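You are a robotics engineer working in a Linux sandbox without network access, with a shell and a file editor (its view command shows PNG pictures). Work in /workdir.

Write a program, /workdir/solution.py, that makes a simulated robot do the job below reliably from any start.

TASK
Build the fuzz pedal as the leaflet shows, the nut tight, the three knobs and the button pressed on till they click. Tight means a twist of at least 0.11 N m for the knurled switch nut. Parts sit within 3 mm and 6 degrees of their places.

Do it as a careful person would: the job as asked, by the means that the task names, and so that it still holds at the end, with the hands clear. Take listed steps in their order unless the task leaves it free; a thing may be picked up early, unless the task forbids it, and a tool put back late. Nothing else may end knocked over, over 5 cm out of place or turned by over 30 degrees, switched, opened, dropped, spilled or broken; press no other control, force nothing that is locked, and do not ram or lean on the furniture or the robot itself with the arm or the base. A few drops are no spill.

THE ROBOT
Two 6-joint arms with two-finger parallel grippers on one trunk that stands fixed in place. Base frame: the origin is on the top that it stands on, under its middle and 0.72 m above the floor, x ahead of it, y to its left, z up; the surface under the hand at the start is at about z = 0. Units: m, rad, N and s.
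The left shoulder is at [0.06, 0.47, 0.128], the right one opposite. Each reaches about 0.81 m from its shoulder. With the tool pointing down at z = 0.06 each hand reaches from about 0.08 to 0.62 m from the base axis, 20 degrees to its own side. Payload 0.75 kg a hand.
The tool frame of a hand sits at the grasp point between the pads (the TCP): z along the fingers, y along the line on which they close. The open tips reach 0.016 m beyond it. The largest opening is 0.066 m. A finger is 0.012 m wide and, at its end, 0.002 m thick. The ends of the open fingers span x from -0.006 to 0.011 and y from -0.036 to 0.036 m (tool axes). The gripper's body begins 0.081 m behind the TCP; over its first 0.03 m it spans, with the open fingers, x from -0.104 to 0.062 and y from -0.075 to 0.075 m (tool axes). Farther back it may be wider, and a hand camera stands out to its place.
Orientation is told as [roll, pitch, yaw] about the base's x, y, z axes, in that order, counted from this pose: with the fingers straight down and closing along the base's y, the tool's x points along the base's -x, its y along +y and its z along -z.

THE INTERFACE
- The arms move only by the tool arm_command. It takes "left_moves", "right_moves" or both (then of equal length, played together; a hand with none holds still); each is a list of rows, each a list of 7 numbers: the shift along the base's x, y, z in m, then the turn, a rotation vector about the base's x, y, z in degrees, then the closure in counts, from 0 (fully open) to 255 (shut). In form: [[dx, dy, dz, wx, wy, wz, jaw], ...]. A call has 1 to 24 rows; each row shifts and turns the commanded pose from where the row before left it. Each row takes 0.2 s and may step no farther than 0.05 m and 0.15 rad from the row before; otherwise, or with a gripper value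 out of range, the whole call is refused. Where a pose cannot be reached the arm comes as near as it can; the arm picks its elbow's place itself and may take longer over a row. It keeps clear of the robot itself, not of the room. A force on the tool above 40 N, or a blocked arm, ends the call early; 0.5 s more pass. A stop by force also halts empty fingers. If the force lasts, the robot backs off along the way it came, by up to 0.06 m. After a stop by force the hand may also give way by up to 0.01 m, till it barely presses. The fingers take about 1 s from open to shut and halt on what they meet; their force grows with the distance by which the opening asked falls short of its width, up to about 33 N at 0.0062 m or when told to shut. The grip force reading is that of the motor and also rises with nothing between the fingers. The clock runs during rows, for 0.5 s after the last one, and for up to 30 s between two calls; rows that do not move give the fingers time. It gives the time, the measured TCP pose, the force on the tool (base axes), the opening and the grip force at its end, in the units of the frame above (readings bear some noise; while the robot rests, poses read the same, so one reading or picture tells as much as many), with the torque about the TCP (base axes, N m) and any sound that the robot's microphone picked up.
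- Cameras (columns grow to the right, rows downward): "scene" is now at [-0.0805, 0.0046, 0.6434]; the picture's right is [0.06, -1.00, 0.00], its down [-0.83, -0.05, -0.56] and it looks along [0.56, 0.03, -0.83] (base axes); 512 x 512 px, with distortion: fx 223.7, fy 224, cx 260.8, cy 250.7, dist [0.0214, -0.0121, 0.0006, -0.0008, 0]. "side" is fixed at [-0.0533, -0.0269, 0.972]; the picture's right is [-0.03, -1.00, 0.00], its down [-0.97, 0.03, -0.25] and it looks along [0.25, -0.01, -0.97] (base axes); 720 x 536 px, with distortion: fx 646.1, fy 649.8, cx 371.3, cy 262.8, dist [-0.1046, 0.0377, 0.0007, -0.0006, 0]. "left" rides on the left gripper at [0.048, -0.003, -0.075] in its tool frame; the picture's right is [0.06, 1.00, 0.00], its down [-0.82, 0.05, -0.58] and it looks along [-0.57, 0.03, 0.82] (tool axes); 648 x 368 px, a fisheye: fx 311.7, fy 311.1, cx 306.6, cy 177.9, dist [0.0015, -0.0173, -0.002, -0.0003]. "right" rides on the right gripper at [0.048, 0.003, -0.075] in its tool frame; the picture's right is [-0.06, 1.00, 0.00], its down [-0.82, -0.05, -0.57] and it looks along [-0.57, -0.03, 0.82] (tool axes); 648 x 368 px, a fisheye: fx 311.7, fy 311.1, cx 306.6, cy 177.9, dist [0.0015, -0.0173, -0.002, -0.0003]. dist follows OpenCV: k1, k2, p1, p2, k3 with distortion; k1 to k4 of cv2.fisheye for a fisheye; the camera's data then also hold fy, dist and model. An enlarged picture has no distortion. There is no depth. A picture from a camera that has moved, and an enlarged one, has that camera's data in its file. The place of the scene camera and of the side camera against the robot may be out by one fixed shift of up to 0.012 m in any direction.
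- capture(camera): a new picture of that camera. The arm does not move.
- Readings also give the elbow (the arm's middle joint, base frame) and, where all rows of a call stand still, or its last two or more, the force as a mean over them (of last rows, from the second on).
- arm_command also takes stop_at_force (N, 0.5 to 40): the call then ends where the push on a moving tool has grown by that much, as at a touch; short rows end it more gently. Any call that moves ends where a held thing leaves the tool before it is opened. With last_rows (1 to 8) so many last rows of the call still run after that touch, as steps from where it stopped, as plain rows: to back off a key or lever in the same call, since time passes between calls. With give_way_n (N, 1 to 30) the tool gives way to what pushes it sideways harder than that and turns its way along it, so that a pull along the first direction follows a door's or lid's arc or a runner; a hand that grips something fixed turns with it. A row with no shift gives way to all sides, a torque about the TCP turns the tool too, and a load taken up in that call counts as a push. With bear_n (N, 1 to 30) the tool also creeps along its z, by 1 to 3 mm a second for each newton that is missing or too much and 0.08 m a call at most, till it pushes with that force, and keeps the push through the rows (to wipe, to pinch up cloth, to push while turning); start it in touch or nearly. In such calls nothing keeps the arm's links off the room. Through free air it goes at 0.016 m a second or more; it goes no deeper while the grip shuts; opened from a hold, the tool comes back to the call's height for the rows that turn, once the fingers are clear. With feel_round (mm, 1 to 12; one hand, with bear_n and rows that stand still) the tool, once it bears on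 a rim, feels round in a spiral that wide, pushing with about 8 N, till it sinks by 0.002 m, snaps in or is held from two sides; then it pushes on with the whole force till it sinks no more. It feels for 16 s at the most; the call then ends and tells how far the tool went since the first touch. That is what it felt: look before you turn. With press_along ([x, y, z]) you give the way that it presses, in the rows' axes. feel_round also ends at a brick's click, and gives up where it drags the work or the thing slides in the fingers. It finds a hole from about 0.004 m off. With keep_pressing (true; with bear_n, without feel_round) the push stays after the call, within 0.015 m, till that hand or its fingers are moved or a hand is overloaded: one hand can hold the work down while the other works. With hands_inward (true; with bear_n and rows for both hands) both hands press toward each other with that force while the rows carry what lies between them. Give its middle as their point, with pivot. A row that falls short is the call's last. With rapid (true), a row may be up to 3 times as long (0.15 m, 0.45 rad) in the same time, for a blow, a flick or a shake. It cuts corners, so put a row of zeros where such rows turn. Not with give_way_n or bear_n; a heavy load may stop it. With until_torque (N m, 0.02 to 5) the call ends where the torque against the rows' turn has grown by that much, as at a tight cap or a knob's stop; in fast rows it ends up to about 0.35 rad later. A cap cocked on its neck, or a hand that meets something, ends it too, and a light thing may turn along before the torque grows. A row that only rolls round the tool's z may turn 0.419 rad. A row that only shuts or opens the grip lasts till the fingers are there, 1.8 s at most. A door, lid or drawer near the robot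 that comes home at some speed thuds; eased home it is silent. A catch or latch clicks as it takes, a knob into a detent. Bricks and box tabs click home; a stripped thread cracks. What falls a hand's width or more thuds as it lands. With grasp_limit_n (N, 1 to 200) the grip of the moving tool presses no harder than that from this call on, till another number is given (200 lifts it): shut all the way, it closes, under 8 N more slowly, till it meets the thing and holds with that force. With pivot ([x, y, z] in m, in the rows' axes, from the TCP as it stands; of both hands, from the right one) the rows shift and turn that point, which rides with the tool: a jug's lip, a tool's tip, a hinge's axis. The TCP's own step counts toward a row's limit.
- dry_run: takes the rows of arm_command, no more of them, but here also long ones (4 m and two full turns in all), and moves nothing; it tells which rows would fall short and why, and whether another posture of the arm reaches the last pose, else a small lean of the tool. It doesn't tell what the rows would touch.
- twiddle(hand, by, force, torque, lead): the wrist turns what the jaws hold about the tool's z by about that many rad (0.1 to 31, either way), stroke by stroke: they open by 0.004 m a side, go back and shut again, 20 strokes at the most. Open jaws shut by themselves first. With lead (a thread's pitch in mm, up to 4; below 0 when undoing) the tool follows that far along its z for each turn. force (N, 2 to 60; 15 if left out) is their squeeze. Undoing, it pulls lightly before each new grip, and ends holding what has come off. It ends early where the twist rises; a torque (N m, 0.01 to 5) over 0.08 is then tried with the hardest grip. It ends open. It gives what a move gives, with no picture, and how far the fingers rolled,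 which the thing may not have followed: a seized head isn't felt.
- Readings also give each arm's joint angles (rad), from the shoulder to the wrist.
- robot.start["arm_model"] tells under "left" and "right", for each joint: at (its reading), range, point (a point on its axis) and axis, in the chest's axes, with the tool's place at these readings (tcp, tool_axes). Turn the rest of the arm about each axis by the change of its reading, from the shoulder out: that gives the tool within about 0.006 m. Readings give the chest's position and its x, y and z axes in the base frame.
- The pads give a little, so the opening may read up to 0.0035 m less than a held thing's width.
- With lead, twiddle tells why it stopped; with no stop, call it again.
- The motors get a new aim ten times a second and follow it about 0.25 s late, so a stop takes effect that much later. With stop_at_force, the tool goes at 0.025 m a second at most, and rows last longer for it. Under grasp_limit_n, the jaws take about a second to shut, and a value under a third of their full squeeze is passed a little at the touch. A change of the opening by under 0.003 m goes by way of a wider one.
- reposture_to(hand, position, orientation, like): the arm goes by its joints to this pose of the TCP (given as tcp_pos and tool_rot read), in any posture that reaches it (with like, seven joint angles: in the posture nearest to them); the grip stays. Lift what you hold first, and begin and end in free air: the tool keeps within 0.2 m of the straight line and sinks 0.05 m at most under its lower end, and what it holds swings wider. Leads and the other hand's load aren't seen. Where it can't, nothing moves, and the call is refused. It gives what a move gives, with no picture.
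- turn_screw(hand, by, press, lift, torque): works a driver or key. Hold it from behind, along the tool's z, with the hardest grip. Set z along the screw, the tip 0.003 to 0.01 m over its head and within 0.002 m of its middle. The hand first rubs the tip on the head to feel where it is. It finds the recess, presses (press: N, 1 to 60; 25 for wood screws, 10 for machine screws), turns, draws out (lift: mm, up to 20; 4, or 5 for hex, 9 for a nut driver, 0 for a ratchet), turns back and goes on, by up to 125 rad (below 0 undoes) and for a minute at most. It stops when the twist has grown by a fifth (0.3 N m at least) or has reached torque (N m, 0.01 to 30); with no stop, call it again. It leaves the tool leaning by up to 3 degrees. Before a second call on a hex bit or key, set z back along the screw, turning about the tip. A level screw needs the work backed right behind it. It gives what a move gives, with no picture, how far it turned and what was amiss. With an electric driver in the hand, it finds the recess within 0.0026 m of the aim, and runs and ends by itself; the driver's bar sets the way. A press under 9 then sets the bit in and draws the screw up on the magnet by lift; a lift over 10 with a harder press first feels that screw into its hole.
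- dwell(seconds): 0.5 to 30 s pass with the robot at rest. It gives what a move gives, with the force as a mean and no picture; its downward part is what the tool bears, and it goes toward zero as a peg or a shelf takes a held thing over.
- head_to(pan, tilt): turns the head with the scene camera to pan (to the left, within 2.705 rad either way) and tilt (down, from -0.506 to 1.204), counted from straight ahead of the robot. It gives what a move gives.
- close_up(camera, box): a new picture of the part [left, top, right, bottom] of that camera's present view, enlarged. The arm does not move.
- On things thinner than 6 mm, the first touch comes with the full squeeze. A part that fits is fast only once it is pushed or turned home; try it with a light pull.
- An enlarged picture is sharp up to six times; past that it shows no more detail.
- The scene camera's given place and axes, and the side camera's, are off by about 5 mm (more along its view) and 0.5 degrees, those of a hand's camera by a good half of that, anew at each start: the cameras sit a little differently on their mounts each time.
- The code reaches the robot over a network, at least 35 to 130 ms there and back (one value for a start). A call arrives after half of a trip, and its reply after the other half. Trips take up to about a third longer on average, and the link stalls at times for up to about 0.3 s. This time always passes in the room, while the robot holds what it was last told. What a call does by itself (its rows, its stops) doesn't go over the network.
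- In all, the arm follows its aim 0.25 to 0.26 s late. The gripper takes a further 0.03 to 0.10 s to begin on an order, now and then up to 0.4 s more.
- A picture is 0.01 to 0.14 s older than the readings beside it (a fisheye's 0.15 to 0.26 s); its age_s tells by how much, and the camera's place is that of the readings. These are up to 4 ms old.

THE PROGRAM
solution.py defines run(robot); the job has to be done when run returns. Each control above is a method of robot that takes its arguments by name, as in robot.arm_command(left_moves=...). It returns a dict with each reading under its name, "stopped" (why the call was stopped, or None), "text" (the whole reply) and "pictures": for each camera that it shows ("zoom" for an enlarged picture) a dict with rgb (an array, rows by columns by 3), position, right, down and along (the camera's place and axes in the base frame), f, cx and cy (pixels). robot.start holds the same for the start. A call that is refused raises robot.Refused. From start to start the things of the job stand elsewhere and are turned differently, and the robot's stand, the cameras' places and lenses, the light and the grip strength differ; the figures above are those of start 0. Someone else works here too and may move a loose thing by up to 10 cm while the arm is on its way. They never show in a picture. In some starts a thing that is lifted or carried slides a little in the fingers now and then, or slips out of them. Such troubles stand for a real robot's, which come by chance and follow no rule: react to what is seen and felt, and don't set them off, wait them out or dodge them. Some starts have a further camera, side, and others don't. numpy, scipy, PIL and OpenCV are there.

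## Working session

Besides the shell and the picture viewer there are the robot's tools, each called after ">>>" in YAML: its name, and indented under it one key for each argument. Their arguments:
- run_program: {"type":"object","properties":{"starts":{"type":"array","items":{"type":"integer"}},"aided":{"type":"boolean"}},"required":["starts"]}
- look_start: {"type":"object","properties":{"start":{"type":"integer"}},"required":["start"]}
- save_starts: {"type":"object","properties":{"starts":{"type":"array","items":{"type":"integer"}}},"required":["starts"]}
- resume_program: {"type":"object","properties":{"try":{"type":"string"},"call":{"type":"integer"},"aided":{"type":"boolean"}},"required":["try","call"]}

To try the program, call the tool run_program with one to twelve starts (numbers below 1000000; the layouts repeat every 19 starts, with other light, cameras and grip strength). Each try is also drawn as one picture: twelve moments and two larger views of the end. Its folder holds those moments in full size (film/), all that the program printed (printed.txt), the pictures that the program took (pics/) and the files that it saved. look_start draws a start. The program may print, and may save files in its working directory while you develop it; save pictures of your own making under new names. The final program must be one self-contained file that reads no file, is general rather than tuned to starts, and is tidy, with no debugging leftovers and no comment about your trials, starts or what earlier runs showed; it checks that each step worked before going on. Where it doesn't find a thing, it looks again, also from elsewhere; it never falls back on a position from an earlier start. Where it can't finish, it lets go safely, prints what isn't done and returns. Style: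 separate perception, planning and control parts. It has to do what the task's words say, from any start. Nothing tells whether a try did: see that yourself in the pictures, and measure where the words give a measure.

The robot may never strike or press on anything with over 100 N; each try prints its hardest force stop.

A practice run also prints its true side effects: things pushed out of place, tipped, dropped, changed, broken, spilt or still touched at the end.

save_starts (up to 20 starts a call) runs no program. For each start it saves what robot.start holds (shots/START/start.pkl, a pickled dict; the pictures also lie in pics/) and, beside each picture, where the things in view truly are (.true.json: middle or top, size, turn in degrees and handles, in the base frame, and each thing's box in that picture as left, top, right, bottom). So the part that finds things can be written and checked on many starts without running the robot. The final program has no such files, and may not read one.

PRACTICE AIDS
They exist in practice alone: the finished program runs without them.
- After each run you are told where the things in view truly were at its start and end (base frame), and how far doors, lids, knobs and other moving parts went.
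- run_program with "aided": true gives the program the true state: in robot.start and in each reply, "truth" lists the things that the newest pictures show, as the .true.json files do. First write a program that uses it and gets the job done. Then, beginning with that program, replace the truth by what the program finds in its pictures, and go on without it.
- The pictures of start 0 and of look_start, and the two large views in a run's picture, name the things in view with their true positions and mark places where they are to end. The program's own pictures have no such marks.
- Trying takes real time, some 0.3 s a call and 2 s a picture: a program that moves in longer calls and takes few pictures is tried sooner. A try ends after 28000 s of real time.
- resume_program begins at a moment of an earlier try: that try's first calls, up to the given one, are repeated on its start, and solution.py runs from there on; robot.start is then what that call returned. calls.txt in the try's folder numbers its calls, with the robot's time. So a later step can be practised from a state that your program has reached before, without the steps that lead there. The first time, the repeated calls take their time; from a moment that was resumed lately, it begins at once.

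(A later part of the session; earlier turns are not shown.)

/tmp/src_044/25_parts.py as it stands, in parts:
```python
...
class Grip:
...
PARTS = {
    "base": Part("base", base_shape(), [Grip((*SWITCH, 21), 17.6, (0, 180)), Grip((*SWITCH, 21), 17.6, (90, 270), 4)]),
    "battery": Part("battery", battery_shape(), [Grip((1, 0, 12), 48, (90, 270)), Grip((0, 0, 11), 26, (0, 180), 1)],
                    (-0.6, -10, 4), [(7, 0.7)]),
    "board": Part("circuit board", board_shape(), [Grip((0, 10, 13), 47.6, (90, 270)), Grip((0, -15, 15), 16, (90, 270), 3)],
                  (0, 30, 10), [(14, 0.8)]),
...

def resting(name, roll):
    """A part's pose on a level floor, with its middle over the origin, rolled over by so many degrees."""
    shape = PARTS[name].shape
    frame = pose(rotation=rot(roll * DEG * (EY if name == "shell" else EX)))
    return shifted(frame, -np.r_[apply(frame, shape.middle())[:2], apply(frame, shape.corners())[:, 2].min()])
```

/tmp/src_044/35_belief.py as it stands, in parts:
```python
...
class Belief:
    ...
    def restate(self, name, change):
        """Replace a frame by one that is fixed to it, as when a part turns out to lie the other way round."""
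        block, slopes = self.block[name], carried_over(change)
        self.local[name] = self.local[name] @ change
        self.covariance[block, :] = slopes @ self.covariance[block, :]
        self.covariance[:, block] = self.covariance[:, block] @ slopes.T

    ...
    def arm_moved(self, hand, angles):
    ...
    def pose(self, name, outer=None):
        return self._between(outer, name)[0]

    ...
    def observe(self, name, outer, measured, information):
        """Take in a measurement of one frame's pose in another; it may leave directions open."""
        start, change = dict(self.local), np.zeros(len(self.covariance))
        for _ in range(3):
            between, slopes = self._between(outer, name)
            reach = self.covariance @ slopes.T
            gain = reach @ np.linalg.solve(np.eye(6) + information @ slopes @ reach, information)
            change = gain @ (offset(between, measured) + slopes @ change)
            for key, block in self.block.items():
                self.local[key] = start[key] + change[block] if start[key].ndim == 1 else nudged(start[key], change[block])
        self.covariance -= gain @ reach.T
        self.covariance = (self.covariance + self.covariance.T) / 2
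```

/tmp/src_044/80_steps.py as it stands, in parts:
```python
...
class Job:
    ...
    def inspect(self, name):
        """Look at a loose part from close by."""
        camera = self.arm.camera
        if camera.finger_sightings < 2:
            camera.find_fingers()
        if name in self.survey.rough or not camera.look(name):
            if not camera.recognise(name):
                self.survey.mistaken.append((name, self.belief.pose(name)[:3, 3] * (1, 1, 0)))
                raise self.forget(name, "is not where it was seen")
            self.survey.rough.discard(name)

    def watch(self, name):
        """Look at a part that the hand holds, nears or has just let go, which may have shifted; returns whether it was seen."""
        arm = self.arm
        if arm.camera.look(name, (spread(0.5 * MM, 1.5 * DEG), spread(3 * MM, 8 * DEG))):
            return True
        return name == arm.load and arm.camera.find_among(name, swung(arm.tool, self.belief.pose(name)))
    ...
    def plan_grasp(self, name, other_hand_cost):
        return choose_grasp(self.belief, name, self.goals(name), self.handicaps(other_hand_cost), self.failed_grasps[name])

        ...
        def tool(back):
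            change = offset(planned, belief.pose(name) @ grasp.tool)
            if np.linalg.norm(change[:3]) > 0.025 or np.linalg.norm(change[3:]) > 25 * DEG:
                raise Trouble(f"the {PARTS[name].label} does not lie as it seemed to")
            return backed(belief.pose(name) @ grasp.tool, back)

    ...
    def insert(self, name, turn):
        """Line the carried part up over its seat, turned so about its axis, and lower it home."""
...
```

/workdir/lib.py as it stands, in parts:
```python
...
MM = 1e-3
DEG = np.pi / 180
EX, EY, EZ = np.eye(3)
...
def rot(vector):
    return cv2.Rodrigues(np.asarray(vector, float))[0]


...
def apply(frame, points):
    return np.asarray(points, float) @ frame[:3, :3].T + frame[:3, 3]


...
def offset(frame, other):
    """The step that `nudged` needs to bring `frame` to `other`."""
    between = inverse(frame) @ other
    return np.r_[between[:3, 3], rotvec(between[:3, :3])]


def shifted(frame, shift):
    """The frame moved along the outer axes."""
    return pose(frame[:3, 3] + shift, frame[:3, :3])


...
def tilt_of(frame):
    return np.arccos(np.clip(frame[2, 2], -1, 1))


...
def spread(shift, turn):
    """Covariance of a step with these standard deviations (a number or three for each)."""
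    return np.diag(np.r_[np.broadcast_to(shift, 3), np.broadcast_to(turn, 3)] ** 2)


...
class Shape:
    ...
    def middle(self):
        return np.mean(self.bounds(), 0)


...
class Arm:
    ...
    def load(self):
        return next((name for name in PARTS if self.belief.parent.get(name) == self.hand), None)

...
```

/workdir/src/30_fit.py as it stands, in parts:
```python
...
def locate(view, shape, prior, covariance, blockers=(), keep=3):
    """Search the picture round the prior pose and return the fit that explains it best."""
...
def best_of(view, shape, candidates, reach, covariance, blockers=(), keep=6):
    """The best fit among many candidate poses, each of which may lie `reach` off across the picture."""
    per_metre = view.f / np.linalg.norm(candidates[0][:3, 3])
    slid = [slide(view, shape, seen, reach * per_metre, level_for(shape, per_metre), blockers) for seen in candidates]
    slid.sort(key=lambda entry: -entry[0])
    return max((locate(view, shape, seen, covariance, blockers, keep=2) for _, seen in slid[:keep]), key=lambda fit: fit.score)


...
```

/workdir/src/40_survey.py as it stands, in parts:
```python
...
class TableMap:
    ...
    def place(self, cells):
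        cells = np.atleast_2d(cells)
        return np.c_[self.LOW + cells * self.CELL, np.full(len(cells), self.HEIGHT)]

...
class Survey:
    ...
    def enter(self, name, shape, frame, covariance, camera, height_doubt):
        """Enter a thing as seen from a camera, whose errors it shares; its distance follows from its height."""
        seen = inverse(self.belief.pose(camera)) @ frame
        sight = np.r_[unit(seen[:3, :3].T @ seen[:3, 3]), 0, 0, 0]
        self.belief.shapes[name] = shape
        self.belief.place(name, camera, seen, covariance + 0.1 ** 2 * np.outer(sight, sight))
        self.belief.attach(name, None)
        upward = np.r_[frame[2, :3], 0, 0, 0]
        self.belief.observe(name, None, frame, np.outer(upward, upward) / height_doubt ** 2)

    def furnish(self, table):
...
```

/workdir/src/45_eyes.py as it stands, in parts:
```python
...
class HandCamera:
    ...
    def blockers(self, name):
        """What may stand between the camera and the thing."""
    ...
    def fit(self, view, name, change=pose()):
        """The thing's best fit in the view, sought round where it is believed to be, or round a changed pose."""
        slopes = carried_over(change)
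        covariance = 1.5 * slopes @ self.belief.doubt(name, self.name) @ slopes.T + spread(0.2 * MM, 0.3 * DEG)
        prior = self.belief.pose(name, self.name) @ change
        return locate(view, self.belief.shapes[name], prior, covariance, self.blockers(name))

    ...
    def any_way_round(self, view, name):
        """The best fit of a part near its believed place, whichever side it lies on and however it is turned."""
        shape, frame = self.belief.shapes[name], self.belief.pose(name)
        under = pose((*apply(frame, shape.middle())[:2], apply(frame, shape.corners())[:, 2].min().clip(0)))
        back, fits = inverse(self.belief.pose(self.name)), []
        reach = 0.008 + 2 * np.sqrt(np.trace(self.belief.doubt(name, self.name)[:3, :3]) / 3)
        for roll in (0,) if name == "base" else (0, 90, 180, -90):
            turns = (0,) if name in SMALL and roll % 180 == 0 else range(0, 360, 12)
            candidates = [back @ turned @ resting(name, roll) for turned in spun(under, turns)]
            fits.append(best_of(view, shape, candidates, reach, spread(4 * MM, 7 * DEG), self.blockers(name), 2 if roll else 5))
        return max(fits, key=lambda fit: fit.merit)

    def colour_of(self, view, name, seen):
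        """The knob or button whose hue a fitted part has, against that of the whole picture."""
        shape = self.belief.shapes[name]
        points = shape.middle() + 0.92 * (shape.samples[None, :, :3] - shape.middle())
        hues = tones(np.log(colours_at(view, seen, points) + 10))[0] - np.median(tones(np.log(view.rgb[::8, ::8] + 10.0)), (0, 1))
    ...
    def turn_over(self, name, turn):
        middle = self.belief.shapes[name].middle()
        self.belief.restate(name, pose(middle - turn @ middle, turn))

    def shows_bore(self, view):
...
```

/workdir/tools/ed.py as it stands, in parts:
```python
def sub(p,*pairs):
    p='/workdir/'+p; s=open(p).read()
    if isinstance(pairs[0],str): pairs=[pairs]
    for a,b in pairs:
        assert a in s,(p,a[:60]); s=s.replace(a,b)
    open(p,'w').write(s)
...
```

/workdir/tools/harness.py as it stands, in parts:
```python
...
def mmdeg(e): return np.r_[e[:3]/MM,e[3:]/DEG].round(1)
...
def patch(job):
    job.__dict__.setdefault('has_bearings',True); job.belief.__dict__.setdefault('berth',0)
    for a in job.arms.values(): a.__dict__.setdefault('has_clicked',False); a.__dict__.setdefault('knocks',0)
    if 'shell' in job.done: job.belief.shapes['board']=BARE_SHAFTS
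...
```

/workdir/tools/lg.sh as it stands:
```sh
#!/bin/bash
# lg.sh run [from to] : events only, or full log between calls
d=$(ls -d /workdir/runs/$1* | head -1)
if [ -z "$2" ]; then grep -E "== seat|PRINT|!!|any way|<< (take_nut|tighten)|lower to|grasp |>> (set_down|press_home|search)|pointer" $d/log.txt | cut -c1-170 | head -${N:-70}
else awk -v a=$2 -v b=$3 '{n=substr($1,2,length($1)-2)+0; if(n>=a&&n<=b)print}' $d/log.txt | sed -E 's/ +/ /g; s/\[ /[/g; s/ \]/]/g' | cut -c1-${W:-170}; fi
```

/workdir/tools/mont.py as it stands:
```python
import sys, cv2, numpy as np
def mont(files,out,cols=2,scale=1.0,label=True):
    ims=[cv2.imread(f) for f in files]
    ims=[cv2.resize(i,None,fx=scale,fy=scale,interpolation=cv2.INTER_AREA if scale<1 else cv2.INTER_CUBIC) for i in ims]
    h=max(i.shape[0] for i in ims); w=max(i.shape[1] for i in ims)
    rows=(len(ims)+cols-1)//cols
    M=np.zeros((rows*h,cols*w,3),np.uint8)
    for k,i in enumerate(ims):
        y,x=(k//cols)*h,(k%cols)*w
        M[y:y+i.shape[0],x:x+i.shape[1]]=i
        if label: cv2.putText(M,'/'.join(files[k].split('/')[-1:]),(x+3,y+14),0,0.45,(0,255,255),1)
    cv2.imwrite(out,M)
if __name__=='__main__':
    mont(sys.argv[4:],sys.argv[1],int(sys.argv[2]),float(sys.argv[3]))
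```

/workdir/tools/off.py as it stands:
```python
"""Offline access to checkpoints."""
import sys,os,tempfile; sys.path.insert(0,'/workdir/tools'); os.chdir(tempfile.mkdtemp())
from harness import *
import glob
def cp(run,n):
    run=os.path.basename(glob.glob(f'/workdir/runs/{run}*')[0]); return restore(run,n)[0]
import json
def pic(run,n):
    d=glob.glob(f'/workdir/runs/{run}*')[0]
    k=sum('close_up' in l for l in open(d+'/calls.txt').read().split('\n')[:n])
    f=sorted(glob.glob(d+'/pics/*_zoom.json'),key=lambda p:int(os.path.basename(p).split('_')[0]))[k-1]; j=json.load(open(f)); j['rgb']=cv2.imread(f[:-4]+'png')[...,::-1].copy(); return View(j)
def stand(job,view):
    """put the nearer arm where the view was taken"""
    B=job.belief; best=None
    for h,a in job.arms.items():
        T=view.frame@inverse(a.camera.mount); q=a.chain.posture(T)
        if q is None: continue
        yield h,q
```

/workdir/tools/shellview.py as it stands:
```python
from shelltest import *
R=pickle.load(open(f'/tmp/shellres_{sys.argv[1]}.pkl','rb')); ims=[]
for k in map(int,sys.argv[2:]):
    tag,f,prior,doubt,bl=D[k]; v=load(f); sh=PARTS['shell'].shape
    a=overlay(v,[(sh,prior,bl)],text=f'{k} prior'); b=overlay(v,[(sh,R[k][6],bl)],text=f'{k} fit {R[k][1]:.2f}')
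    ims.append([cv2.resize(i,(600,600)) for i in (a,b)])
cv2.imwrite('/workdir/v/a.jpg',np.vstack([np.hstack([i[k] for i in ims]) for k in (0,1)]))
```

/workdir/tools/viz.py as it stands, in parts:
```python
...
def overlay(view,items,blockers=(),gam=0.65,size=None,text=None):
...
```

View /workdir/v/a.jpg

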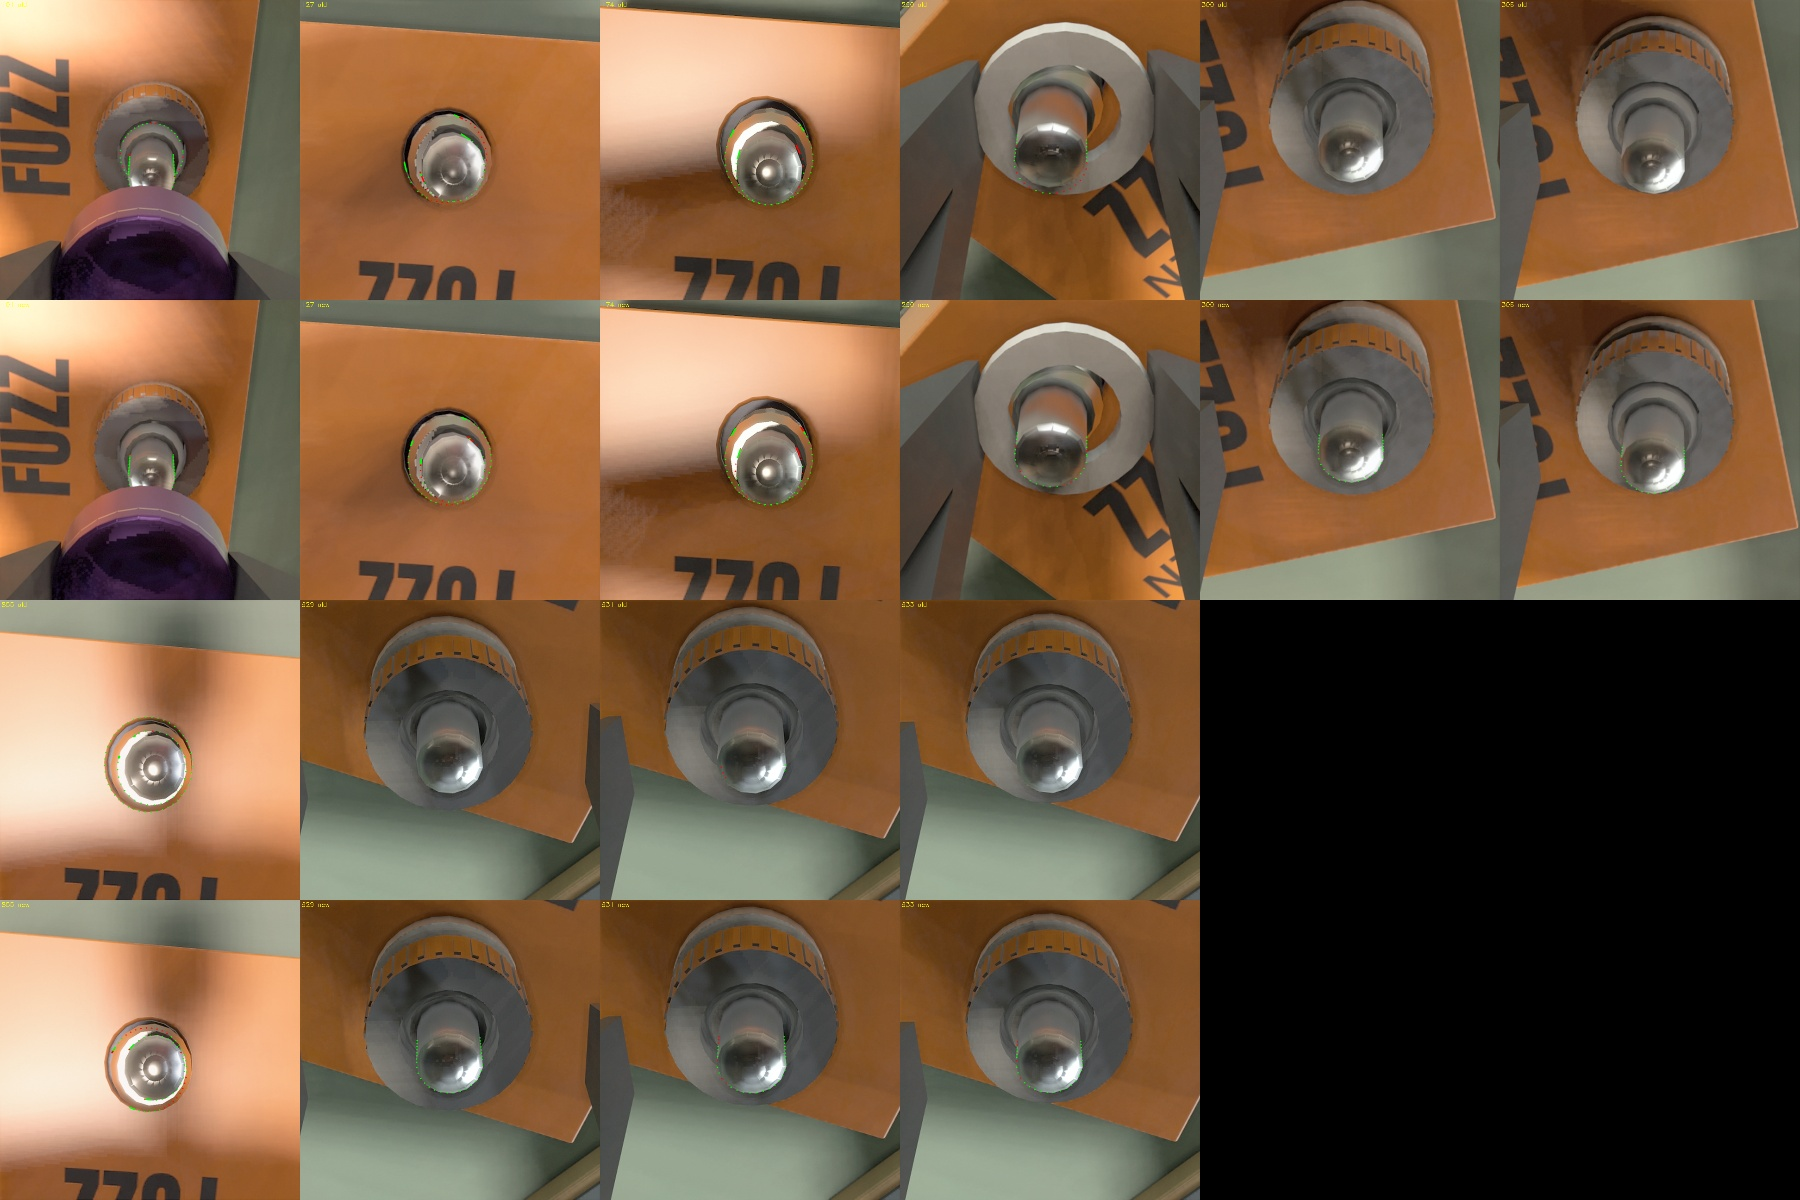

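```bash
cd /workdir && W=175 tools/lg.sh 044_start71 660 870 | grep -vE "^\[[0-9]+\] t=|lower|push" | cut -c1-175 | head -110
```

```text
[667] survey base [3 1 0] battery [3 1 -2] board [5 3 9] shell [4 2 -1] washer [3 1 0] nut [4 -1 0] red [3 3 -1] cream [3 2 -1] blue [4 1 0] button MISSING 1.7s
[667] == step button t=948
[667] >> search button
[669] survey base [3 1 0] battery [3 1 -2] board [5 3 9] shell [4 2 -1] washer [3 1 0] nut [4 -1 0] red [3 3 -1] cream [3 2 -1] blue [4 1 0] button MISSING 0.9s
[671] survey base [3 1 0] battery [3 1 -2] board [5 3 9] shell [4 2 -1] washer [3 1 0] nut [4 -1 0] red [3 3 -1] cream [3 2 -1] blue [4 1 0] button MISSING 0.8s
[673] survey base [3 1 0] battery [3 1 -2] board [5 3 9] shell [4 2 -1] washer [3 1 0] nut [4 -1 0] red [3 3 -1] cream [3 2 -1] blue [4 1 0] button MISSING 0.9s
[675] survey base [3 1 0] battery [3 1 -2] board [5 3 9] shell [4 2 -1] washer [3 1 0] nut [4 -1 0] red [3 3 -1] cream [3 2 -1] blue [4 1 0] button MISSING 0.8s
[679] survey base [3 1 0] battery [3 1 -2] board [5 3 9] shell [4 2 -1] washer [3 1 0] nut [4 -1 0] red [3 3 -1] cream [3 2 -1] blue [4 1 0] button MISSING 0.8s
[681] survey base [3 1 0] battery [3 1 -2] board [5 3 9] shell [4 2 -1] washer [3 1 0] nut [4 -1 0] red [3 3 -1] cream [3 2 -1] blue [4 1 0] button MISSING 0.8s
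[683] survey base [3 1 0] battery [3 1 -2] board [5 3 9] shell [4 2 -1] washer [3 1 0] nut [4 -1 0] red [3 3 -1] cream [3 2 -1] blue [4 1 0] button MISSING 0.6s
[685] survey base [3 1 0] battery [3 1 -2] board [5 3 9] shell [4 2 -1] washer [3 1 0] nut [4 -1 0] red [3 3 -1] cream [3 2 -1] blue [4 1 0] button MISSING 0.9s
[687] survey base [3 1 0] battery [3 1 -2] board [5 3 9] shell [4 2 -1] washer [3 1 0] nut [4 -1 0] red [3 3 -1] cream [3 2 -1] blue [4 1 0] button MISSING 0.6s
[687] !! trouble Trouble('the button is nowhere to be seen')
[687] PRINT the button is nowhere to be seen
[687] >> recover
[699] survey base [3 1 0] battery [3 1 -2] board [5 3 9] shell [4 2 -1] washer [3 1 0] nut [4 -1 0] red [3 3 -1] cream [3 2 -1] blue [4 1 0] button [7 -1 -8] 1.4s
[699] == step button t=1015
[699] >> pick button
[699] grasp button ('left', 'cost 3.3 open 38 z in part', array([0., 0., -1.]), 'cam side', array([-0.5, 0.9])) 5.9s
[700] >> recognise button
[701] level button 0.27 24 merit -27 tilt 2
[701] fit button 0.30 29 chi 3 f1338 innov [-5. 2.3 3.3 8.6 5.4 0.] sd [5.1 4.1 4.1 8. 8. 4.] 0.3s
[702] any way button 0.63 tilt 97 2.6s
[702] colour button button
[702] << recognise True
[702] grasp button None 0.8s
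[702] !! trouble Trouble('the button cannot be taken as it seems to lie')
[702] PRINT the button cannot be taken as it seems to lie
[702] >> recover
[706] >> take_stock
[717] mic 0.28 median 0.10 [390. -186.] true [0.38, -0.17, 0.287] 2.5s
[717] survey base [14 -8 0] battery [14 -9 -2] board [16 -7 9] shell [15 -8 -1] washer [14 -8 -1] nut [14 -9 -1] red [14 -8 0] cream [14 -9 -1] blue [15 -9 -1] button [14 -7 -
[717] == step button t=1047
[717] >> get_bearings
[719] fit shell 0.71 162 chi 3 f342 innov [21.4 -0.3 1.5 -1.9 -2.6 0.1] sd [18.1 18.6 12.2 2.5 3. 4.9] 0.5s
[720] fit switch 0.95 22 chi 2 f1385 innov [-0.2 -0.3 -1. 0.5 -0.1 -0.1] sd [0.8 0.6 0.7 0.5 0.3 0.9] 0.1s
[723] fit shell 0.67 107 chi 28 f355 innov [7.9 3.5 5.8 -1.4 -5.8 1.5] sd [15.2 16.1 11.6 2.5 2.7 3.4] 0.4s
[724] fit switch 0.76 20 chi 61 f1661 innov [2.2 1.1 -3.6 -1.6 1.5 1.3] sd [0.8 0.5 0.7 0.5 0.3 0.9] 0.1s
[733] survey base [-2 -15 0] battery [-2 -16 -2] board [0 -15 9] shell [-1 -15 -1] washer [-2 -14 -1] nut [-2 -15 -1] red [-1 -16 0] cream [-2 -17 -1] blue [-1 -16 -1] button 
[733] == step button t=1076
[733] >> pick button
[733] grasp button ('right', 'cost 4.0 open 38 z in part', array([0., 0., -1.]), 'cam side', array([-0., -1.])) 6.0s
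[734] >> recognise button
[735] level button 0.52 29 merit 8 tilt 5
[735] fit button 0.00 0 chi 0 f1185 innov [-3.9 4.5 -10.6 11.6 0.8 0.8] sd [6.4 5.3 4.3 8. 8. 4.4] 0.7s
[736] any way button 0.88 tilt 36 3.2s
[736] colour button button
[736] bore False
[736] << recognise True
[736] grasp button ('right', 'cost 20.9 open 38 z in part', array([0.09, -0.15, -0.98]), 'cam side', array([-0.4, 0.8])) 7.6s
[739] fit button 0.86 30 chi 35 f1596 innov [-7. -0.4 -7.6 1. 3. -0.8] sd [2. 2.5 1.6 0.9 0.8 9.2] 0.2s
[743] fit button 0.92 39 chi 12 f1565 innov [-1.5 2.2 -2.8 1.2 1.3 0.7] sd [1.3 1.4 1.1 1.6 1.5 9.2] 0.2s
[747] == step button t=1124
[747] >> deliver button
[748] fit button 0.62 62 chi 2 f1476 innov [-0.8 0.8 -1.3 1. 0.5 0.] sd [1.4 1.5 1.2 3.4 3.4 9.8] 0.5s
[748] >> set_down button
[751] fit button 0.72 73 chi 0 f1733 innov [0. -0.1 -0. -0.8 0.1 -0.] sd [0.5 0.5 0.6 1.5 1.5 9.9] 0.3s
[763] >> recognise button
[764] level button 0.79 102 merit 80 tilt 3
[764] fit button 0.79 102 chi 4 f1613 innov [-3.3 3.1 -0.7 2.2 2.8 0.] sd [2.1 2.4 2.3 5. 5. 11.1] 0.6s
[764] colour button button
[764] bore False
[764] << recognise True
[764] == step button t=1150
[764] >> pick button
[764] grasp button None 12.4s
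[766] fit button 0.82 105 chi 17 f1498 innov [-3.3 -3. -0.6 0.9 0.7 0.9] sd [1.8 1.9 1.9 0.5 0.6 12.1] 0.1s
[766] grasp button None 11.6s
[766] !! trouble Trouble('the button cannot be taken as it seems to lie')
[766] PRINT the button cannot be taken as it seems to lie
[766] >> recover
[778] survey base [-2 -14 0] battery [-2 -15 -2] board [0 -13 9] shell [-1 -14 -1] washer [-2 -14 -1] nut [-2 -15 -1] red [-1 -14 -1] cream [-2 -16 -1] blue [-1 -15 -1] button
[778] == step button t=1190
[778] >> pick button
[778] grasp button ('right', 'cost 0.7 open 38 z in part', array([0.09, 0.15, -0.98]), 'cam side', array([-0.5, -0.9])) 4.3s
[779] >> recognise button
[780] level button 0.84 108 merit 91 tilt 3
[780] fit button 0.84 108 chi 9 f1164 innov [-2.3 2.6 -10.8 -2.9 -0.3 0.1] sd [6.5 5.2 4.3 8. 8. 4.1] 0.8s
[780] colour button button
[780] bore False
[780] << recognise True
[780] grasp button None 10.3s
[780] !! trouble Trouble('the button cannot be taken as it seems to lie')
[780] PRINT the button cannot be taken as it seems to lie
[780] >> recover
[792] survey base [-1 -14 0] battery [-1 -15 -2] board [1 -13 9] shell [-1 -14 -1] washer [-1 -14 -1] nut [-1 -15 -1] red [0 -14 -1] cream [-1 -15 -1] blue [-1 -15 -1] button 
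[792] == step button t=1228
[792] >> pick button
[792] grasp button ('right', 'cost 0.8 open 38 z in part', array([0. , 0.17, -0.98]), 'cam side', array([-0., -1.])) 3.5s
[794] >> recognise button
[795] level button 0.85 110 merit 95 tilt 3
[795] fit button 0.85 110 chi 8 f1245 innov [-1.4 0.4 -10.3 -3. 0.1 0.] sd [6. 4.7 4.3 8. 8. 4.1] 0.5s
[795] colour button button
[795] bore False
[795] << recognise True
[795] grasp button None 6.4s
[795] !! trouble Trouble('the button cannot be taken as it seems to lie')
[795] PRINT the button cannot be taken as it seems to lie
[795] >> recover
[799] >> take_stock
[810] mic 0.28 median 0.10 [390. -186.] true [0.38, -0.17, 0.287] 1.7s
[810] survey base [14 -8 0] battery [14 -9 -2] board [16 -7 9] shell [15 -8 -1] washer [14 -8 -1] nut [14 -9 -1] red [14 -8 0] cream [14 -9 -1] blue [15 -9 -1] button [13 -7 -
[810] == step button t=1264
[810] >> get_bearings
[813] fit shell 0.74 174 chi 3 f342 innov [21.3 -0.7 1.5 -1.9 -2.8 0.1] sd [18.1 18.5 12.2 2.5 3. 4.9] 0.3s
[814] fit switch 0.94 25 chi 2 f1379 innov [0.1 0.3 -0.8 0.7 -0.2 0.] sd [0.8 0.6 0.6 0.5 0.2 0.9] 0.1s
[817] fit shell 0.55 92 chi 16 f353 innov [9.1 7. 4.1 4.6 -4.4 3.9] sd [15.1 16. 11.6 2.5 2.7 3.4] 0.3s
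[818] fit switch 0.66 27 chi 80 f1669 innov [0.2 -0.3 -0.9 -4.4 2.4 0.1] sd [0.8 0.5 0.7 0.5 0.3 0.9] 0.0s
[827] survey base [15 -5 0] battery [15 -6 -2] board [18 -6 9] shell [16 -6 -1] washer [14 -3 -1] nut [14 -4 -1] red [17 -7 0] cream [15 -9 -1] blue [16 -7 -1] button [14 -4 -
[827] == step button t=1291
```

```bash
cd /workdir && python3 - <<'E'
import pickle
R=pickle.load(open('/tmp/shellres_b.pkl','rb'))
for k in range(583,593): print(k,R[k][:5])
E
python3 tools/shellview.py b 586 587 589; python3 tools/mont.py v/b.jpg 4 0.6 runs/044_start71/ov/{702w,723,736w,817}.jpg
```

```text
583 ('044_start71@623', np.float64(0.810230941860068), np.float64(47.085961701056256), np.float64(1.5793007685966916), array([ 1.9,  0.5, -0.4, -0. , -0.1,  0.4]))
584 ('044_start71@628', np.float64(0.7643524337299132), np.float64(75.07397462691236), np.float64(3.305920435972887), array([ 1.3,  0.5, -0.1, -0.8,  0.2,  0.1]))
585 ('044_start71@646', np.float64(0.770026102012162), np.float64(122.09569705000108), np.float64(3.4703623887875916), array([ 2.7, -0.2,  0.2,  0.1, -0.7,  0.3]))
586 ('044_start71@719', np.float64(0.6799091484048693), np.float64(134.14691219031008), np.float64(2.4836382935819206), array([21.5, -0.3,  1.5, -1.9, -2.6,  0. ]))
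587 ('044_start71@723', np.float64(0.6165740396122765), np.float64(113.62687548209935), np.float64(2.3844611941404508), array([15.3, 10.2,  0.4, -0.5,  0.2,  2.3]))
588 ('044_start71@813', np.float64(0.7153229889459551), np.float64(136.63552567922022), np.float64(2.3599818961311705), array([21.3, -0.7,  1.5, -1.8, -2.8,  0.1]))
589 ('044_start71@817', np.float64(0.6321530224937056), np.float64(123.19685366295687), np.float64(2.926557700540283), array([15.4, 10.5,  0.6, -0.6,  0.6,  2.3]))
590 ('044_start71@841', np.float64(0.9074667110798968), np.float64(126.4753505278318), np.float64(1.018315095026752), array([-0.9, -0. ,  0.6,  0.3,  0.1, -1. ]))
591 ('044_start71@847', np.float64(0.86657026453448), np.float64(131.35733186552255), np.float64(0.8860806221696943), array([-0.7, -0.3,  0.7,  0. , -0.1, -0.9]))
592 ('044_start71@860', np.float64(0.8644991106810944), np.float64(159.4032439947417), np.float64(1.8411432853647545), array([-1.4, -0.8,  0.9,  0.2, -0.1, -1.2]))
```

View /workdir/v/a.jpg

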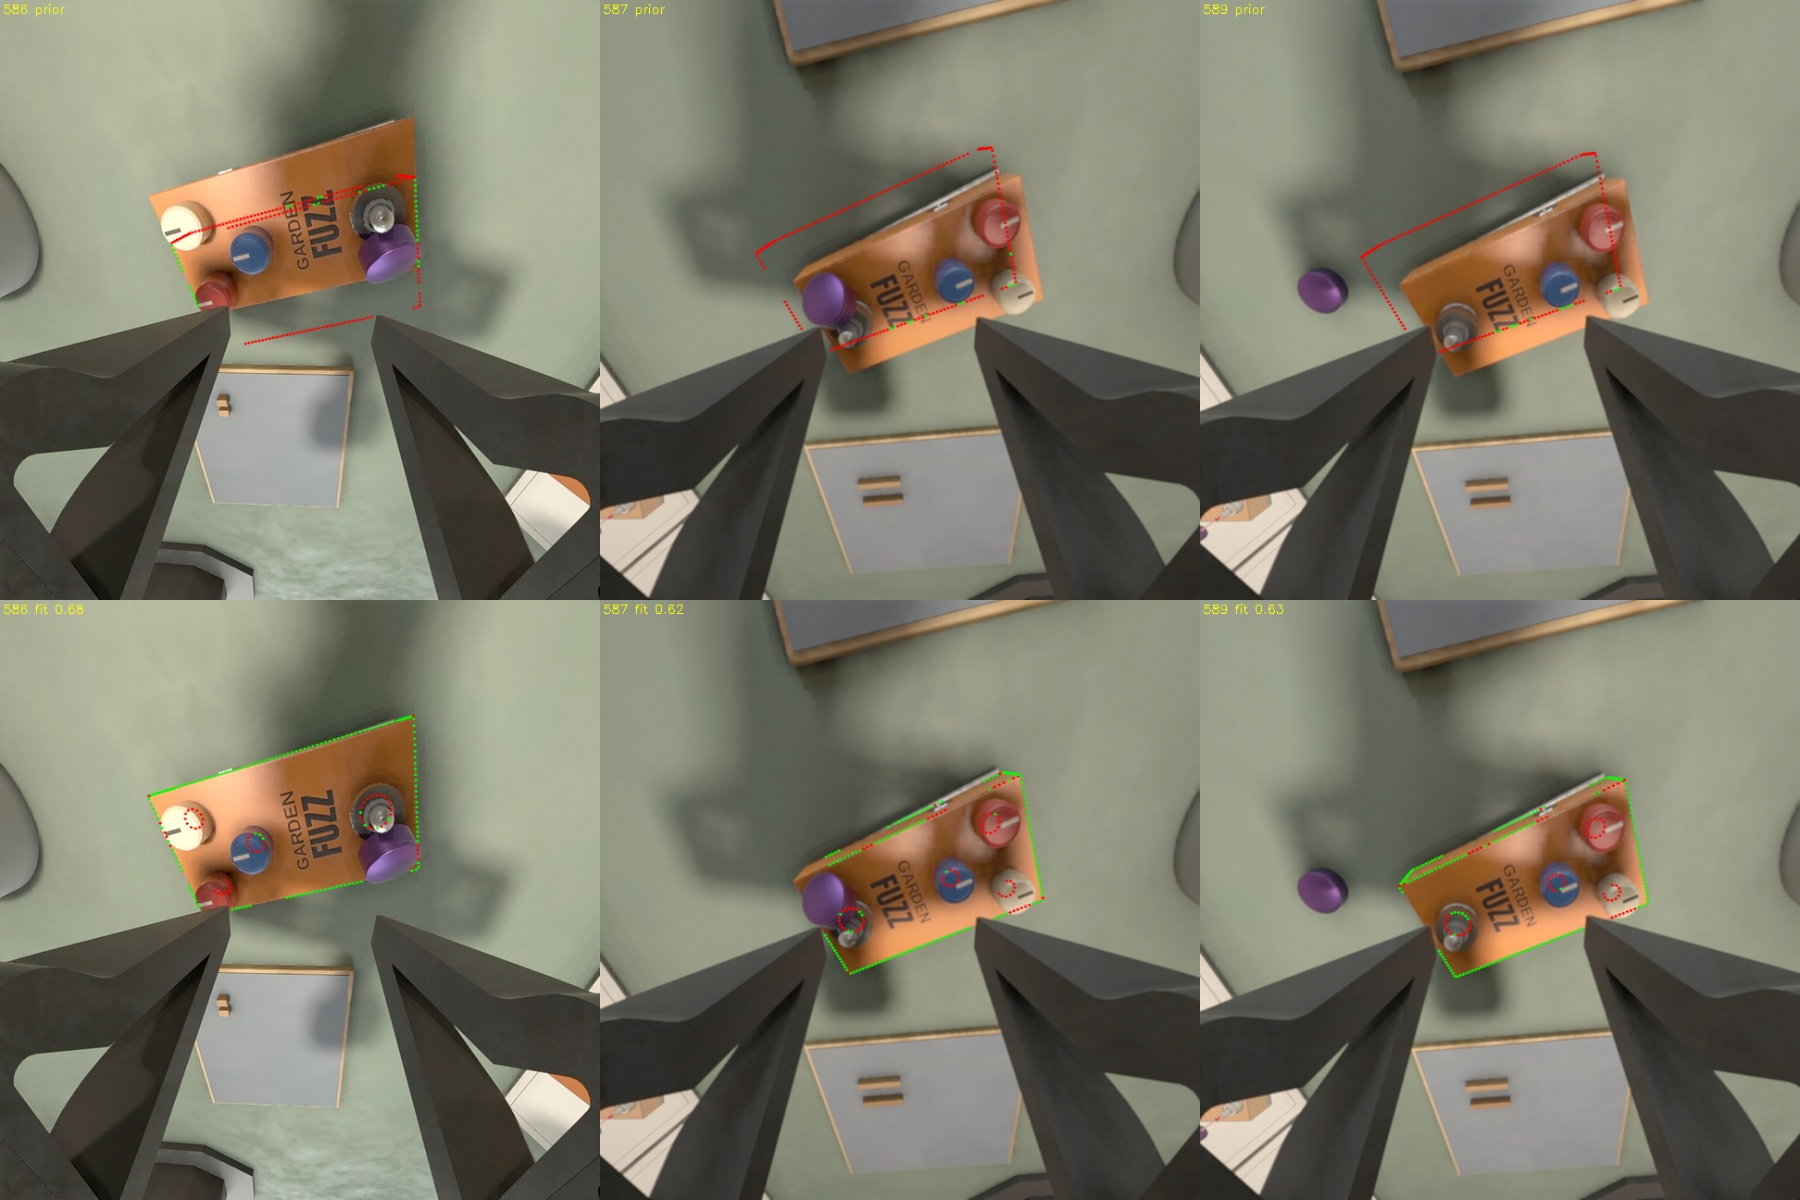

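View /workdir/v/b.jpg

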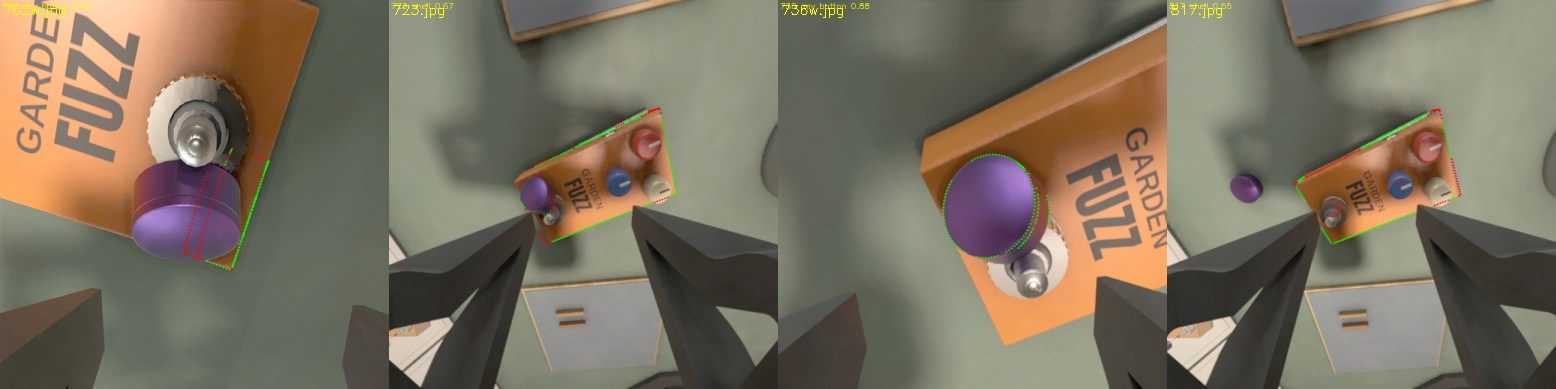

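```bash
cd /workdir && W=160 tools/lg.sh 044_start51 85 128 | grep -vE "^\[[0-9]+\] t=|push|survey" | cut -c1-160 | head -50; echo; W=160 tools/lg.sh 044_start54 638 650 | grep -vE "^\[[0-9]+\] t=|lower|push|survey"; echo; tools/lg.sh 044_start68 | grep -E "washer|PRINT" | head
```

```text
[87] fit battery 0.61 98 chi 1 f952 innov [0. 0.7 -0.1 1. 0.9 0.4] sd [1. 1.5 1.1 1.6 1.5 1.5] 0.1s
[93] == step battery t=153
[93] >> deliver battery
[94] fit battery 0.69 102 chi 1 f927 innov [0.7 -0.7 -1.1 -0.1 -1.4 0.1] sd [1.5 1.5 1.3 3.4 3.4 3.4] 0.4s
[94] >> set_down battery
[96] fit battery 0.62 98 chi 10 f1043 innov [-1. 0.4 1.3 -1.2 2.3 -0.7] sd [0.5 0.5 0.6 1.6 1.5 1.5] 0.1s
[97] lower from [-1.7 0.4 9.6 -0.1 0.2 -0.4]
[103] lower to HELD -15.0 [-1.4 -1. -2. -0.1 0.4 0.1]
[106] >> recognise battery
[107] fit battery 0.64 103 chi 1285 f1084 innov [0.2 -0.3 4. 3.1 0.5 -179.5] sd [2.4 2.3 2.3 5. 5. 5.] 0.6s
[107] fit battery 0.62 101 chi 3 f1084 innov [-0.3 -0.3 3.7 0.2 2.7 0.4] sd [2.4 2.3 2.3 5. 5. 5.] 0.4s
[108] any way battery 0.81 tilt 179 3.4s
[108] << recognise True
[108] == step battery t=171
[108] >> pick battery
[108] grasp battery None 0.3s
[111] fit battery 0.76 93 chi 14 f1281 innov [-0.8 1.5 3.7 -1.2 0.1 -0.8] sd [1.9 1.8 1.7 1.2 0.7 0.4] 0.2s
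[111] grasp battery None 0.2s
[111] !! trouble Trouble('the battery cannot be taken as it seems to lie')
[111] PRINT the battery cannot be taken as it seems to lie
[111] >> recover
[123] == step battery t=192
[123] >> pick battery
[123] grasp battery ('left', 'cost 3.2 open 62 z in part', array([0., 0., -1.]), 'cam side', array([1., 0.])) 0.5s
[125] >> recognise battery
[126] fit battery 0.60 101 chi 1912 f956 innov [0.2 -0.8 3.8 3.3 -5.5 178.5] sd [4.9 6. 4.3 8. 8. 4.1] 0.4s
[126] fit battery 0.82 139 chi 0 f956 innov [0.7 -0.1 -1.5 -1.7 2.8 -1.2] sd [4.9 6. 4.3 8. 8. 4.1] 0.7s
[126] << recognise True
[126] grasp battery ('left', 'cost 2.4 open 62 z in part', array([0., 0., -1.]), 'cam side', array([1., 0.])) 0.4s
[128] fit battery 0.75 126 chi 2 f1041 innov [0.5 0.9 -0.3 0.1 -0.8 -0.2] sd [1.7 1.1 1.2 0.3 0.6 0.3] 0.2s

[642] fit shell 0.83 75 chi 3 f777 innov [1.2 -0.6 -0.7 -0.6 -0.5 -0.2] sd [1.8 1.6 0.9 0.2 0.3 1.1] 0.1s
[643] fit blue 0.90 130 chi 0 f1626 innov [-0.1 0.5 0.5 0.4 0.2 -0.] sd [1.2 1.1 1.1 1.5 1.5 1.6] 0.1s
[643] == seat blue clicked True [-0.8 -0.4 0.8 0.6 0.3 0.3] true [0.4 0.3 1. 0. 0. 0.] tilt 0 True
[643] == step button t=886
[643] >> pick button
[643] grasp button ('left', 'cost 0.0 open 38 z in part', array([0., 0., -1.]), 'cam side', array([0., 1.])) 0.5s
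[644] >> recognise button
[645] level button 0.76 72 merit 54 tilt 5
[645] fit button 0.90 84 chi 21 f1377 innov [-6.5 0.4 -5.3 11.7 33.2 -3.5] sd [4.7 4.1 4.1 8. 8. 4.] 0.4s
[645] colour button button
[645] bore False
[645] << recognise True
[645] grasp button ('left', 'cost 23.8 open 32 z in part', array([0.48, -0.13, -0.87]), 'cam side', array([-0.9, 0.3])) 6.4s
[647] fit button 0.84 105 chi 149 f1635 innov [3.9 1.1 6.8 -11.6 -32.6 -0.5] sd [1.2 1.3 1.3 3.3 3.3 7.1] 0.4s
[647] >> recognise button
[648] level button 0.85 105 merit 90 tilt 0
[648] fit button 0.84 105 chi 149 f1635 innov [3.9 1.1 6.8 -11.7 -32.6 -0.3] sd [1.2 1.3 1.3 3.3 3.3 7.1] 0.3s
[648] colour button button
[648] bore False
[648] << recognise True
[648] !! trouble Trouble('the button does not lie as it seemed to')
[648] PRINT the button does not lie as it seemed to
[648] >> recover

[181]    grasp washer ('right', 'cost 0.3 open 35 z in part', array([ 0.,  0., -1.]), 'cam side', array([-0.3, -1. ])) 1.1s
[184]    grasp washer ('right', 'cost 0.0 open 35 z in part', array([ 0.,  0., -1.]), 'cam side', array([-0.3, -1. ])) 1.1s
[237] PRINT the washer does not sit right; taking it up again
[237] == seat washer clicked False [  0.1  -0.2   9.7 -31.6 -16.9  58.2] true [ -0.5   0.1  10.    0.    0.  -32. ] tilt 34 False
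[237]    grasp washer ('left', 'cost 2.2 open 35 z in part', array([ 0.  ,  0.34, -0.94]), 'cam side', array([0., 1.])) 5.5s
[240]    grasp washer ('left', 'cost 2.0 open 35 z in part', array([ 0.  ,  0.34, -0.94]), 'cam side', array([0., 1.])) 2.3s
[288] == seat washer clicked False [ -0.2  -0.    0.4  -0.   -0.  -60. ] true [  -0.7    0.5    1.     0.     0.  -151. ] tilt 0 True
```

```bash
cd /workdir && python3 - <<'E'
import sys; sys.path.insert(0,'tools')
from ed import *
sub('src/45_eyes.py','''            fits.append(best_of(view, shape, candidates, reach, spread(4 * MM, 7 * DEG), self.blockers(name), 2 if roll else 5))
        return max(fits, key=lambda fit: fit.merit)
''','''            fits.append(best_of(view, shape, candidates, reach, spread(4 * MM, 7 * DEG), self.blockers(name), 2 if roll else 5))
        if name == "battery":       # a box has the same outline either way up
            best = max(fits, key=lambda fit: fit.merit).seen
            fits += [locate(view, shape, best @ turned_over(shape, rot(np.pi * axis)), spread(1 * MM, 2 * DEG), self.blockers(name))
                     for axis in (EX, EY, EZ)]
        return max(fits, key=lambda fit: fit.merit)
''')
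sub('src/45_eyes.py','''        middle = self.belief.shapes[name].middle()
        self.belief.restate(name, pose(middle - turn @ middle, turn))
''','''        self.belief.restate(name, turned_over(self.belief.shapes[name], turn))
''')
sub('src/25_parts.py','''def resting(name, roll):''','''def turned_over(shape, turn):
    """The change of a part's frame that turns the part about its middle."""
    return pose(shape.middle() - turn @ shape.middle(), turn)


def resting(name, roll):''')
sub('src/80_steps.py','''            self.survey.rough.discard(name)

    def watch(self''','''            self.survey.rough.discard(name)
        frame = self.belief.pose(name)
        sunk = -apply(frame, np.vstack(self.belief.shapes[name].pieces))[:, 2].min()
        if sunk > 3 * MM:       # nothing lies under the mat, so the hand is higher than it is thought to be
            self.belief.observe_height(name, shifted(frame, sunk * EZ), 1 * MM)

    def watch(self''')
sub('src/35_belief.py','''        self.covariance = (self.covariance + self.covariance.T) / 2
''','''        self.covariance = (self.covariance + self.covariance.T) / 2

    def observe_height(self, name, frame, doubt):
        """Take in that a thing lies as high as this pose does."""
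        upward = np.r_[frame[2, :3], 0, 0, 0]
        self.observe(name, None, frame, np.outer(upward, upward) / doubt ** 2)
''')
sub('src/40_survey.py','''        upward = np.r_[frame[2, :3], 0, 0, 0]
        self.belief.observe(name, None, frame, np.outer(upward, upward) / height_doubt ** 2)
''','''        self.belief.observe_height(name, frame, height_doubt)
''')
E
./build.sh; cat > /tmp/h.py <<'E'
import sys; sys.path.insert(0,'/workdir/tools')
from off import *
job=cp('044_start51',108); patch(job); B=job.belief; cam=job.arm.camera
print(job.arm.hand, mmdeg(offset(pose(),B.pose('battery'))))
v=pic('044_start51',108); q=dict(stand(job,v))[job.arm.hand]; B.arm_moved(job.arm.hand,q)
f=cam.any_way_round(v,'battery'); print(f.score,f.merit,tilt_of(B.pose(cam.name)@f.seen)/DEG)
T=B.pose('battery')
for extra in (None,Grip((1,0,6),48,(90,270),6),Grip((1,0,8.5),48,(90,270),6)):
    if extra: PARTS['battery'].grips[2:]=[extra]
    for roll in (180,90):
        for yaw in (0,45,90,135):
            B.place('battery',None,pose((*T[:2,3],0),rot(yaw*DEG*EZ))@resting('battery',roll),spread(1*MM,1*DEG)); t=time.time()
            g=job.plan_grasp('battery',.2); print(extra and extra.centre,roll,yaw,g and (g.hand,round(g.cost,1),g.tool[:3,2].round(2),g.width),round(time.time()-t,1))
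E
python3 /tmp/h.py
```

```text
left [ 306.    12.9   19.1 -126.  -126.9   -1.3]
0.8071378948038611 70.07086399549219 178.64133687907986
None 180 0 ('right', np.float64(28.9), array([-0.  , -0.71,  0.71]), 48) 0.9
None 180 45 None 0.7
None 180 90 None 0.7
None 180 135 ('left', np.float64(27.8), array([-0.  , -0.71,  0.71]), 48) 0.6
None 90 0 ('right', np.float64(20.2), array([-0.  , -0.71, -0.71]), 48) 0.6
None 90 45 None 0.6
None 90 90 None 0.5
None 90 135 ('left', np.float64(19.6), array([-0.  , -0.71, -0.71]), 48) 0.6
(1, 0, 6) 180 0 ('right', np.float64(28.9), array([-0.  , -0.71,  0.71]), 48) 0.7
(1, 0, 6) 180 45 None 0.8
(1, 0, 6) 180 90 None 0.9
(1, 0, 6) 180 135 ('left', np.float64(27.8), array([-0.  , -0.71,  0.71]), 48) 0.7
(1, 0, 6) 90 0 ('right', np.float64(20.2), array([-0.  , -0.71, -0.71]), 48) 0.6
(1, 0, 6) 90 45 None 0.6
(1, 0, 6) 90 90 None 0.5
(1, 0, 6) 90 135 ('left', np.float64(19.6), array([-0.  , -0.71, -0.71]), 48) 0.6
(1, 0, 8.5) 180 0 ('right', np.float64(28.9), array([-0.  , -0.71,  0.71]), 48) 0.7
(1, 0, 8.5) 180 45 None 0.7
(1, 0, 8.5) 180 90 None 0.8
(1, 0, 8.5) 180 135 ('left', np.float64(27.8), array([-0.  , -0.71,  0.71]), 48) 0.7
(1, 0, 8.5) 90 0 ('right', np.float64(20.2), array([-0.  , -0.71, -0.71]), 48) 0.6
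(1, 0, 8.5) 90 45 None 0.6
(1, 0, 8.5) 90 90 None 0.6
(1, 0, 8.5) 90 135 ('left', np.float64(19.6), array([-0.  , -0.71, -0.71]), 48) 0.7
```

```bash
cd /workdir && cat > /tmp/h.py <<'E'
import sys; sys.path.insert(0,'/workdir/tools')
from off import *
job=cp('044_start51',108); patch(job); B=job.belief; cam=job.arm.camera
v=pic('044_start51',108); q=dict(stand(job,v))[job.arm.hand]; B.arm_moved(job.arm.hand,q)
f=cam.any_way_round(v,'battery'); sh=B.shapes['battery']; bl=cam.blockers('battery'); ims=[overlay(v,[(sh,f.seen,bl)],text='best')]
for axis in (EX,EY):
    g=locate(v,sh,f.seen@turned_over(sh,rot(np.pi*axis)),spread(1*MM,2*DEG),bl); print(g.score,g.support,g.merit); ims.append(overlay(v,[(sh,g.seen,bl)],text='flip'))
cv2.imwrite('/workdir/v/a.jpg',np.hstack(ims))
E
python3 /tmp/h.py
```

```text
0.6666427280052446 106.90600358077629 64.1389954471257
0.6541996130900354 104.24170877987659 60.1611896148172
```

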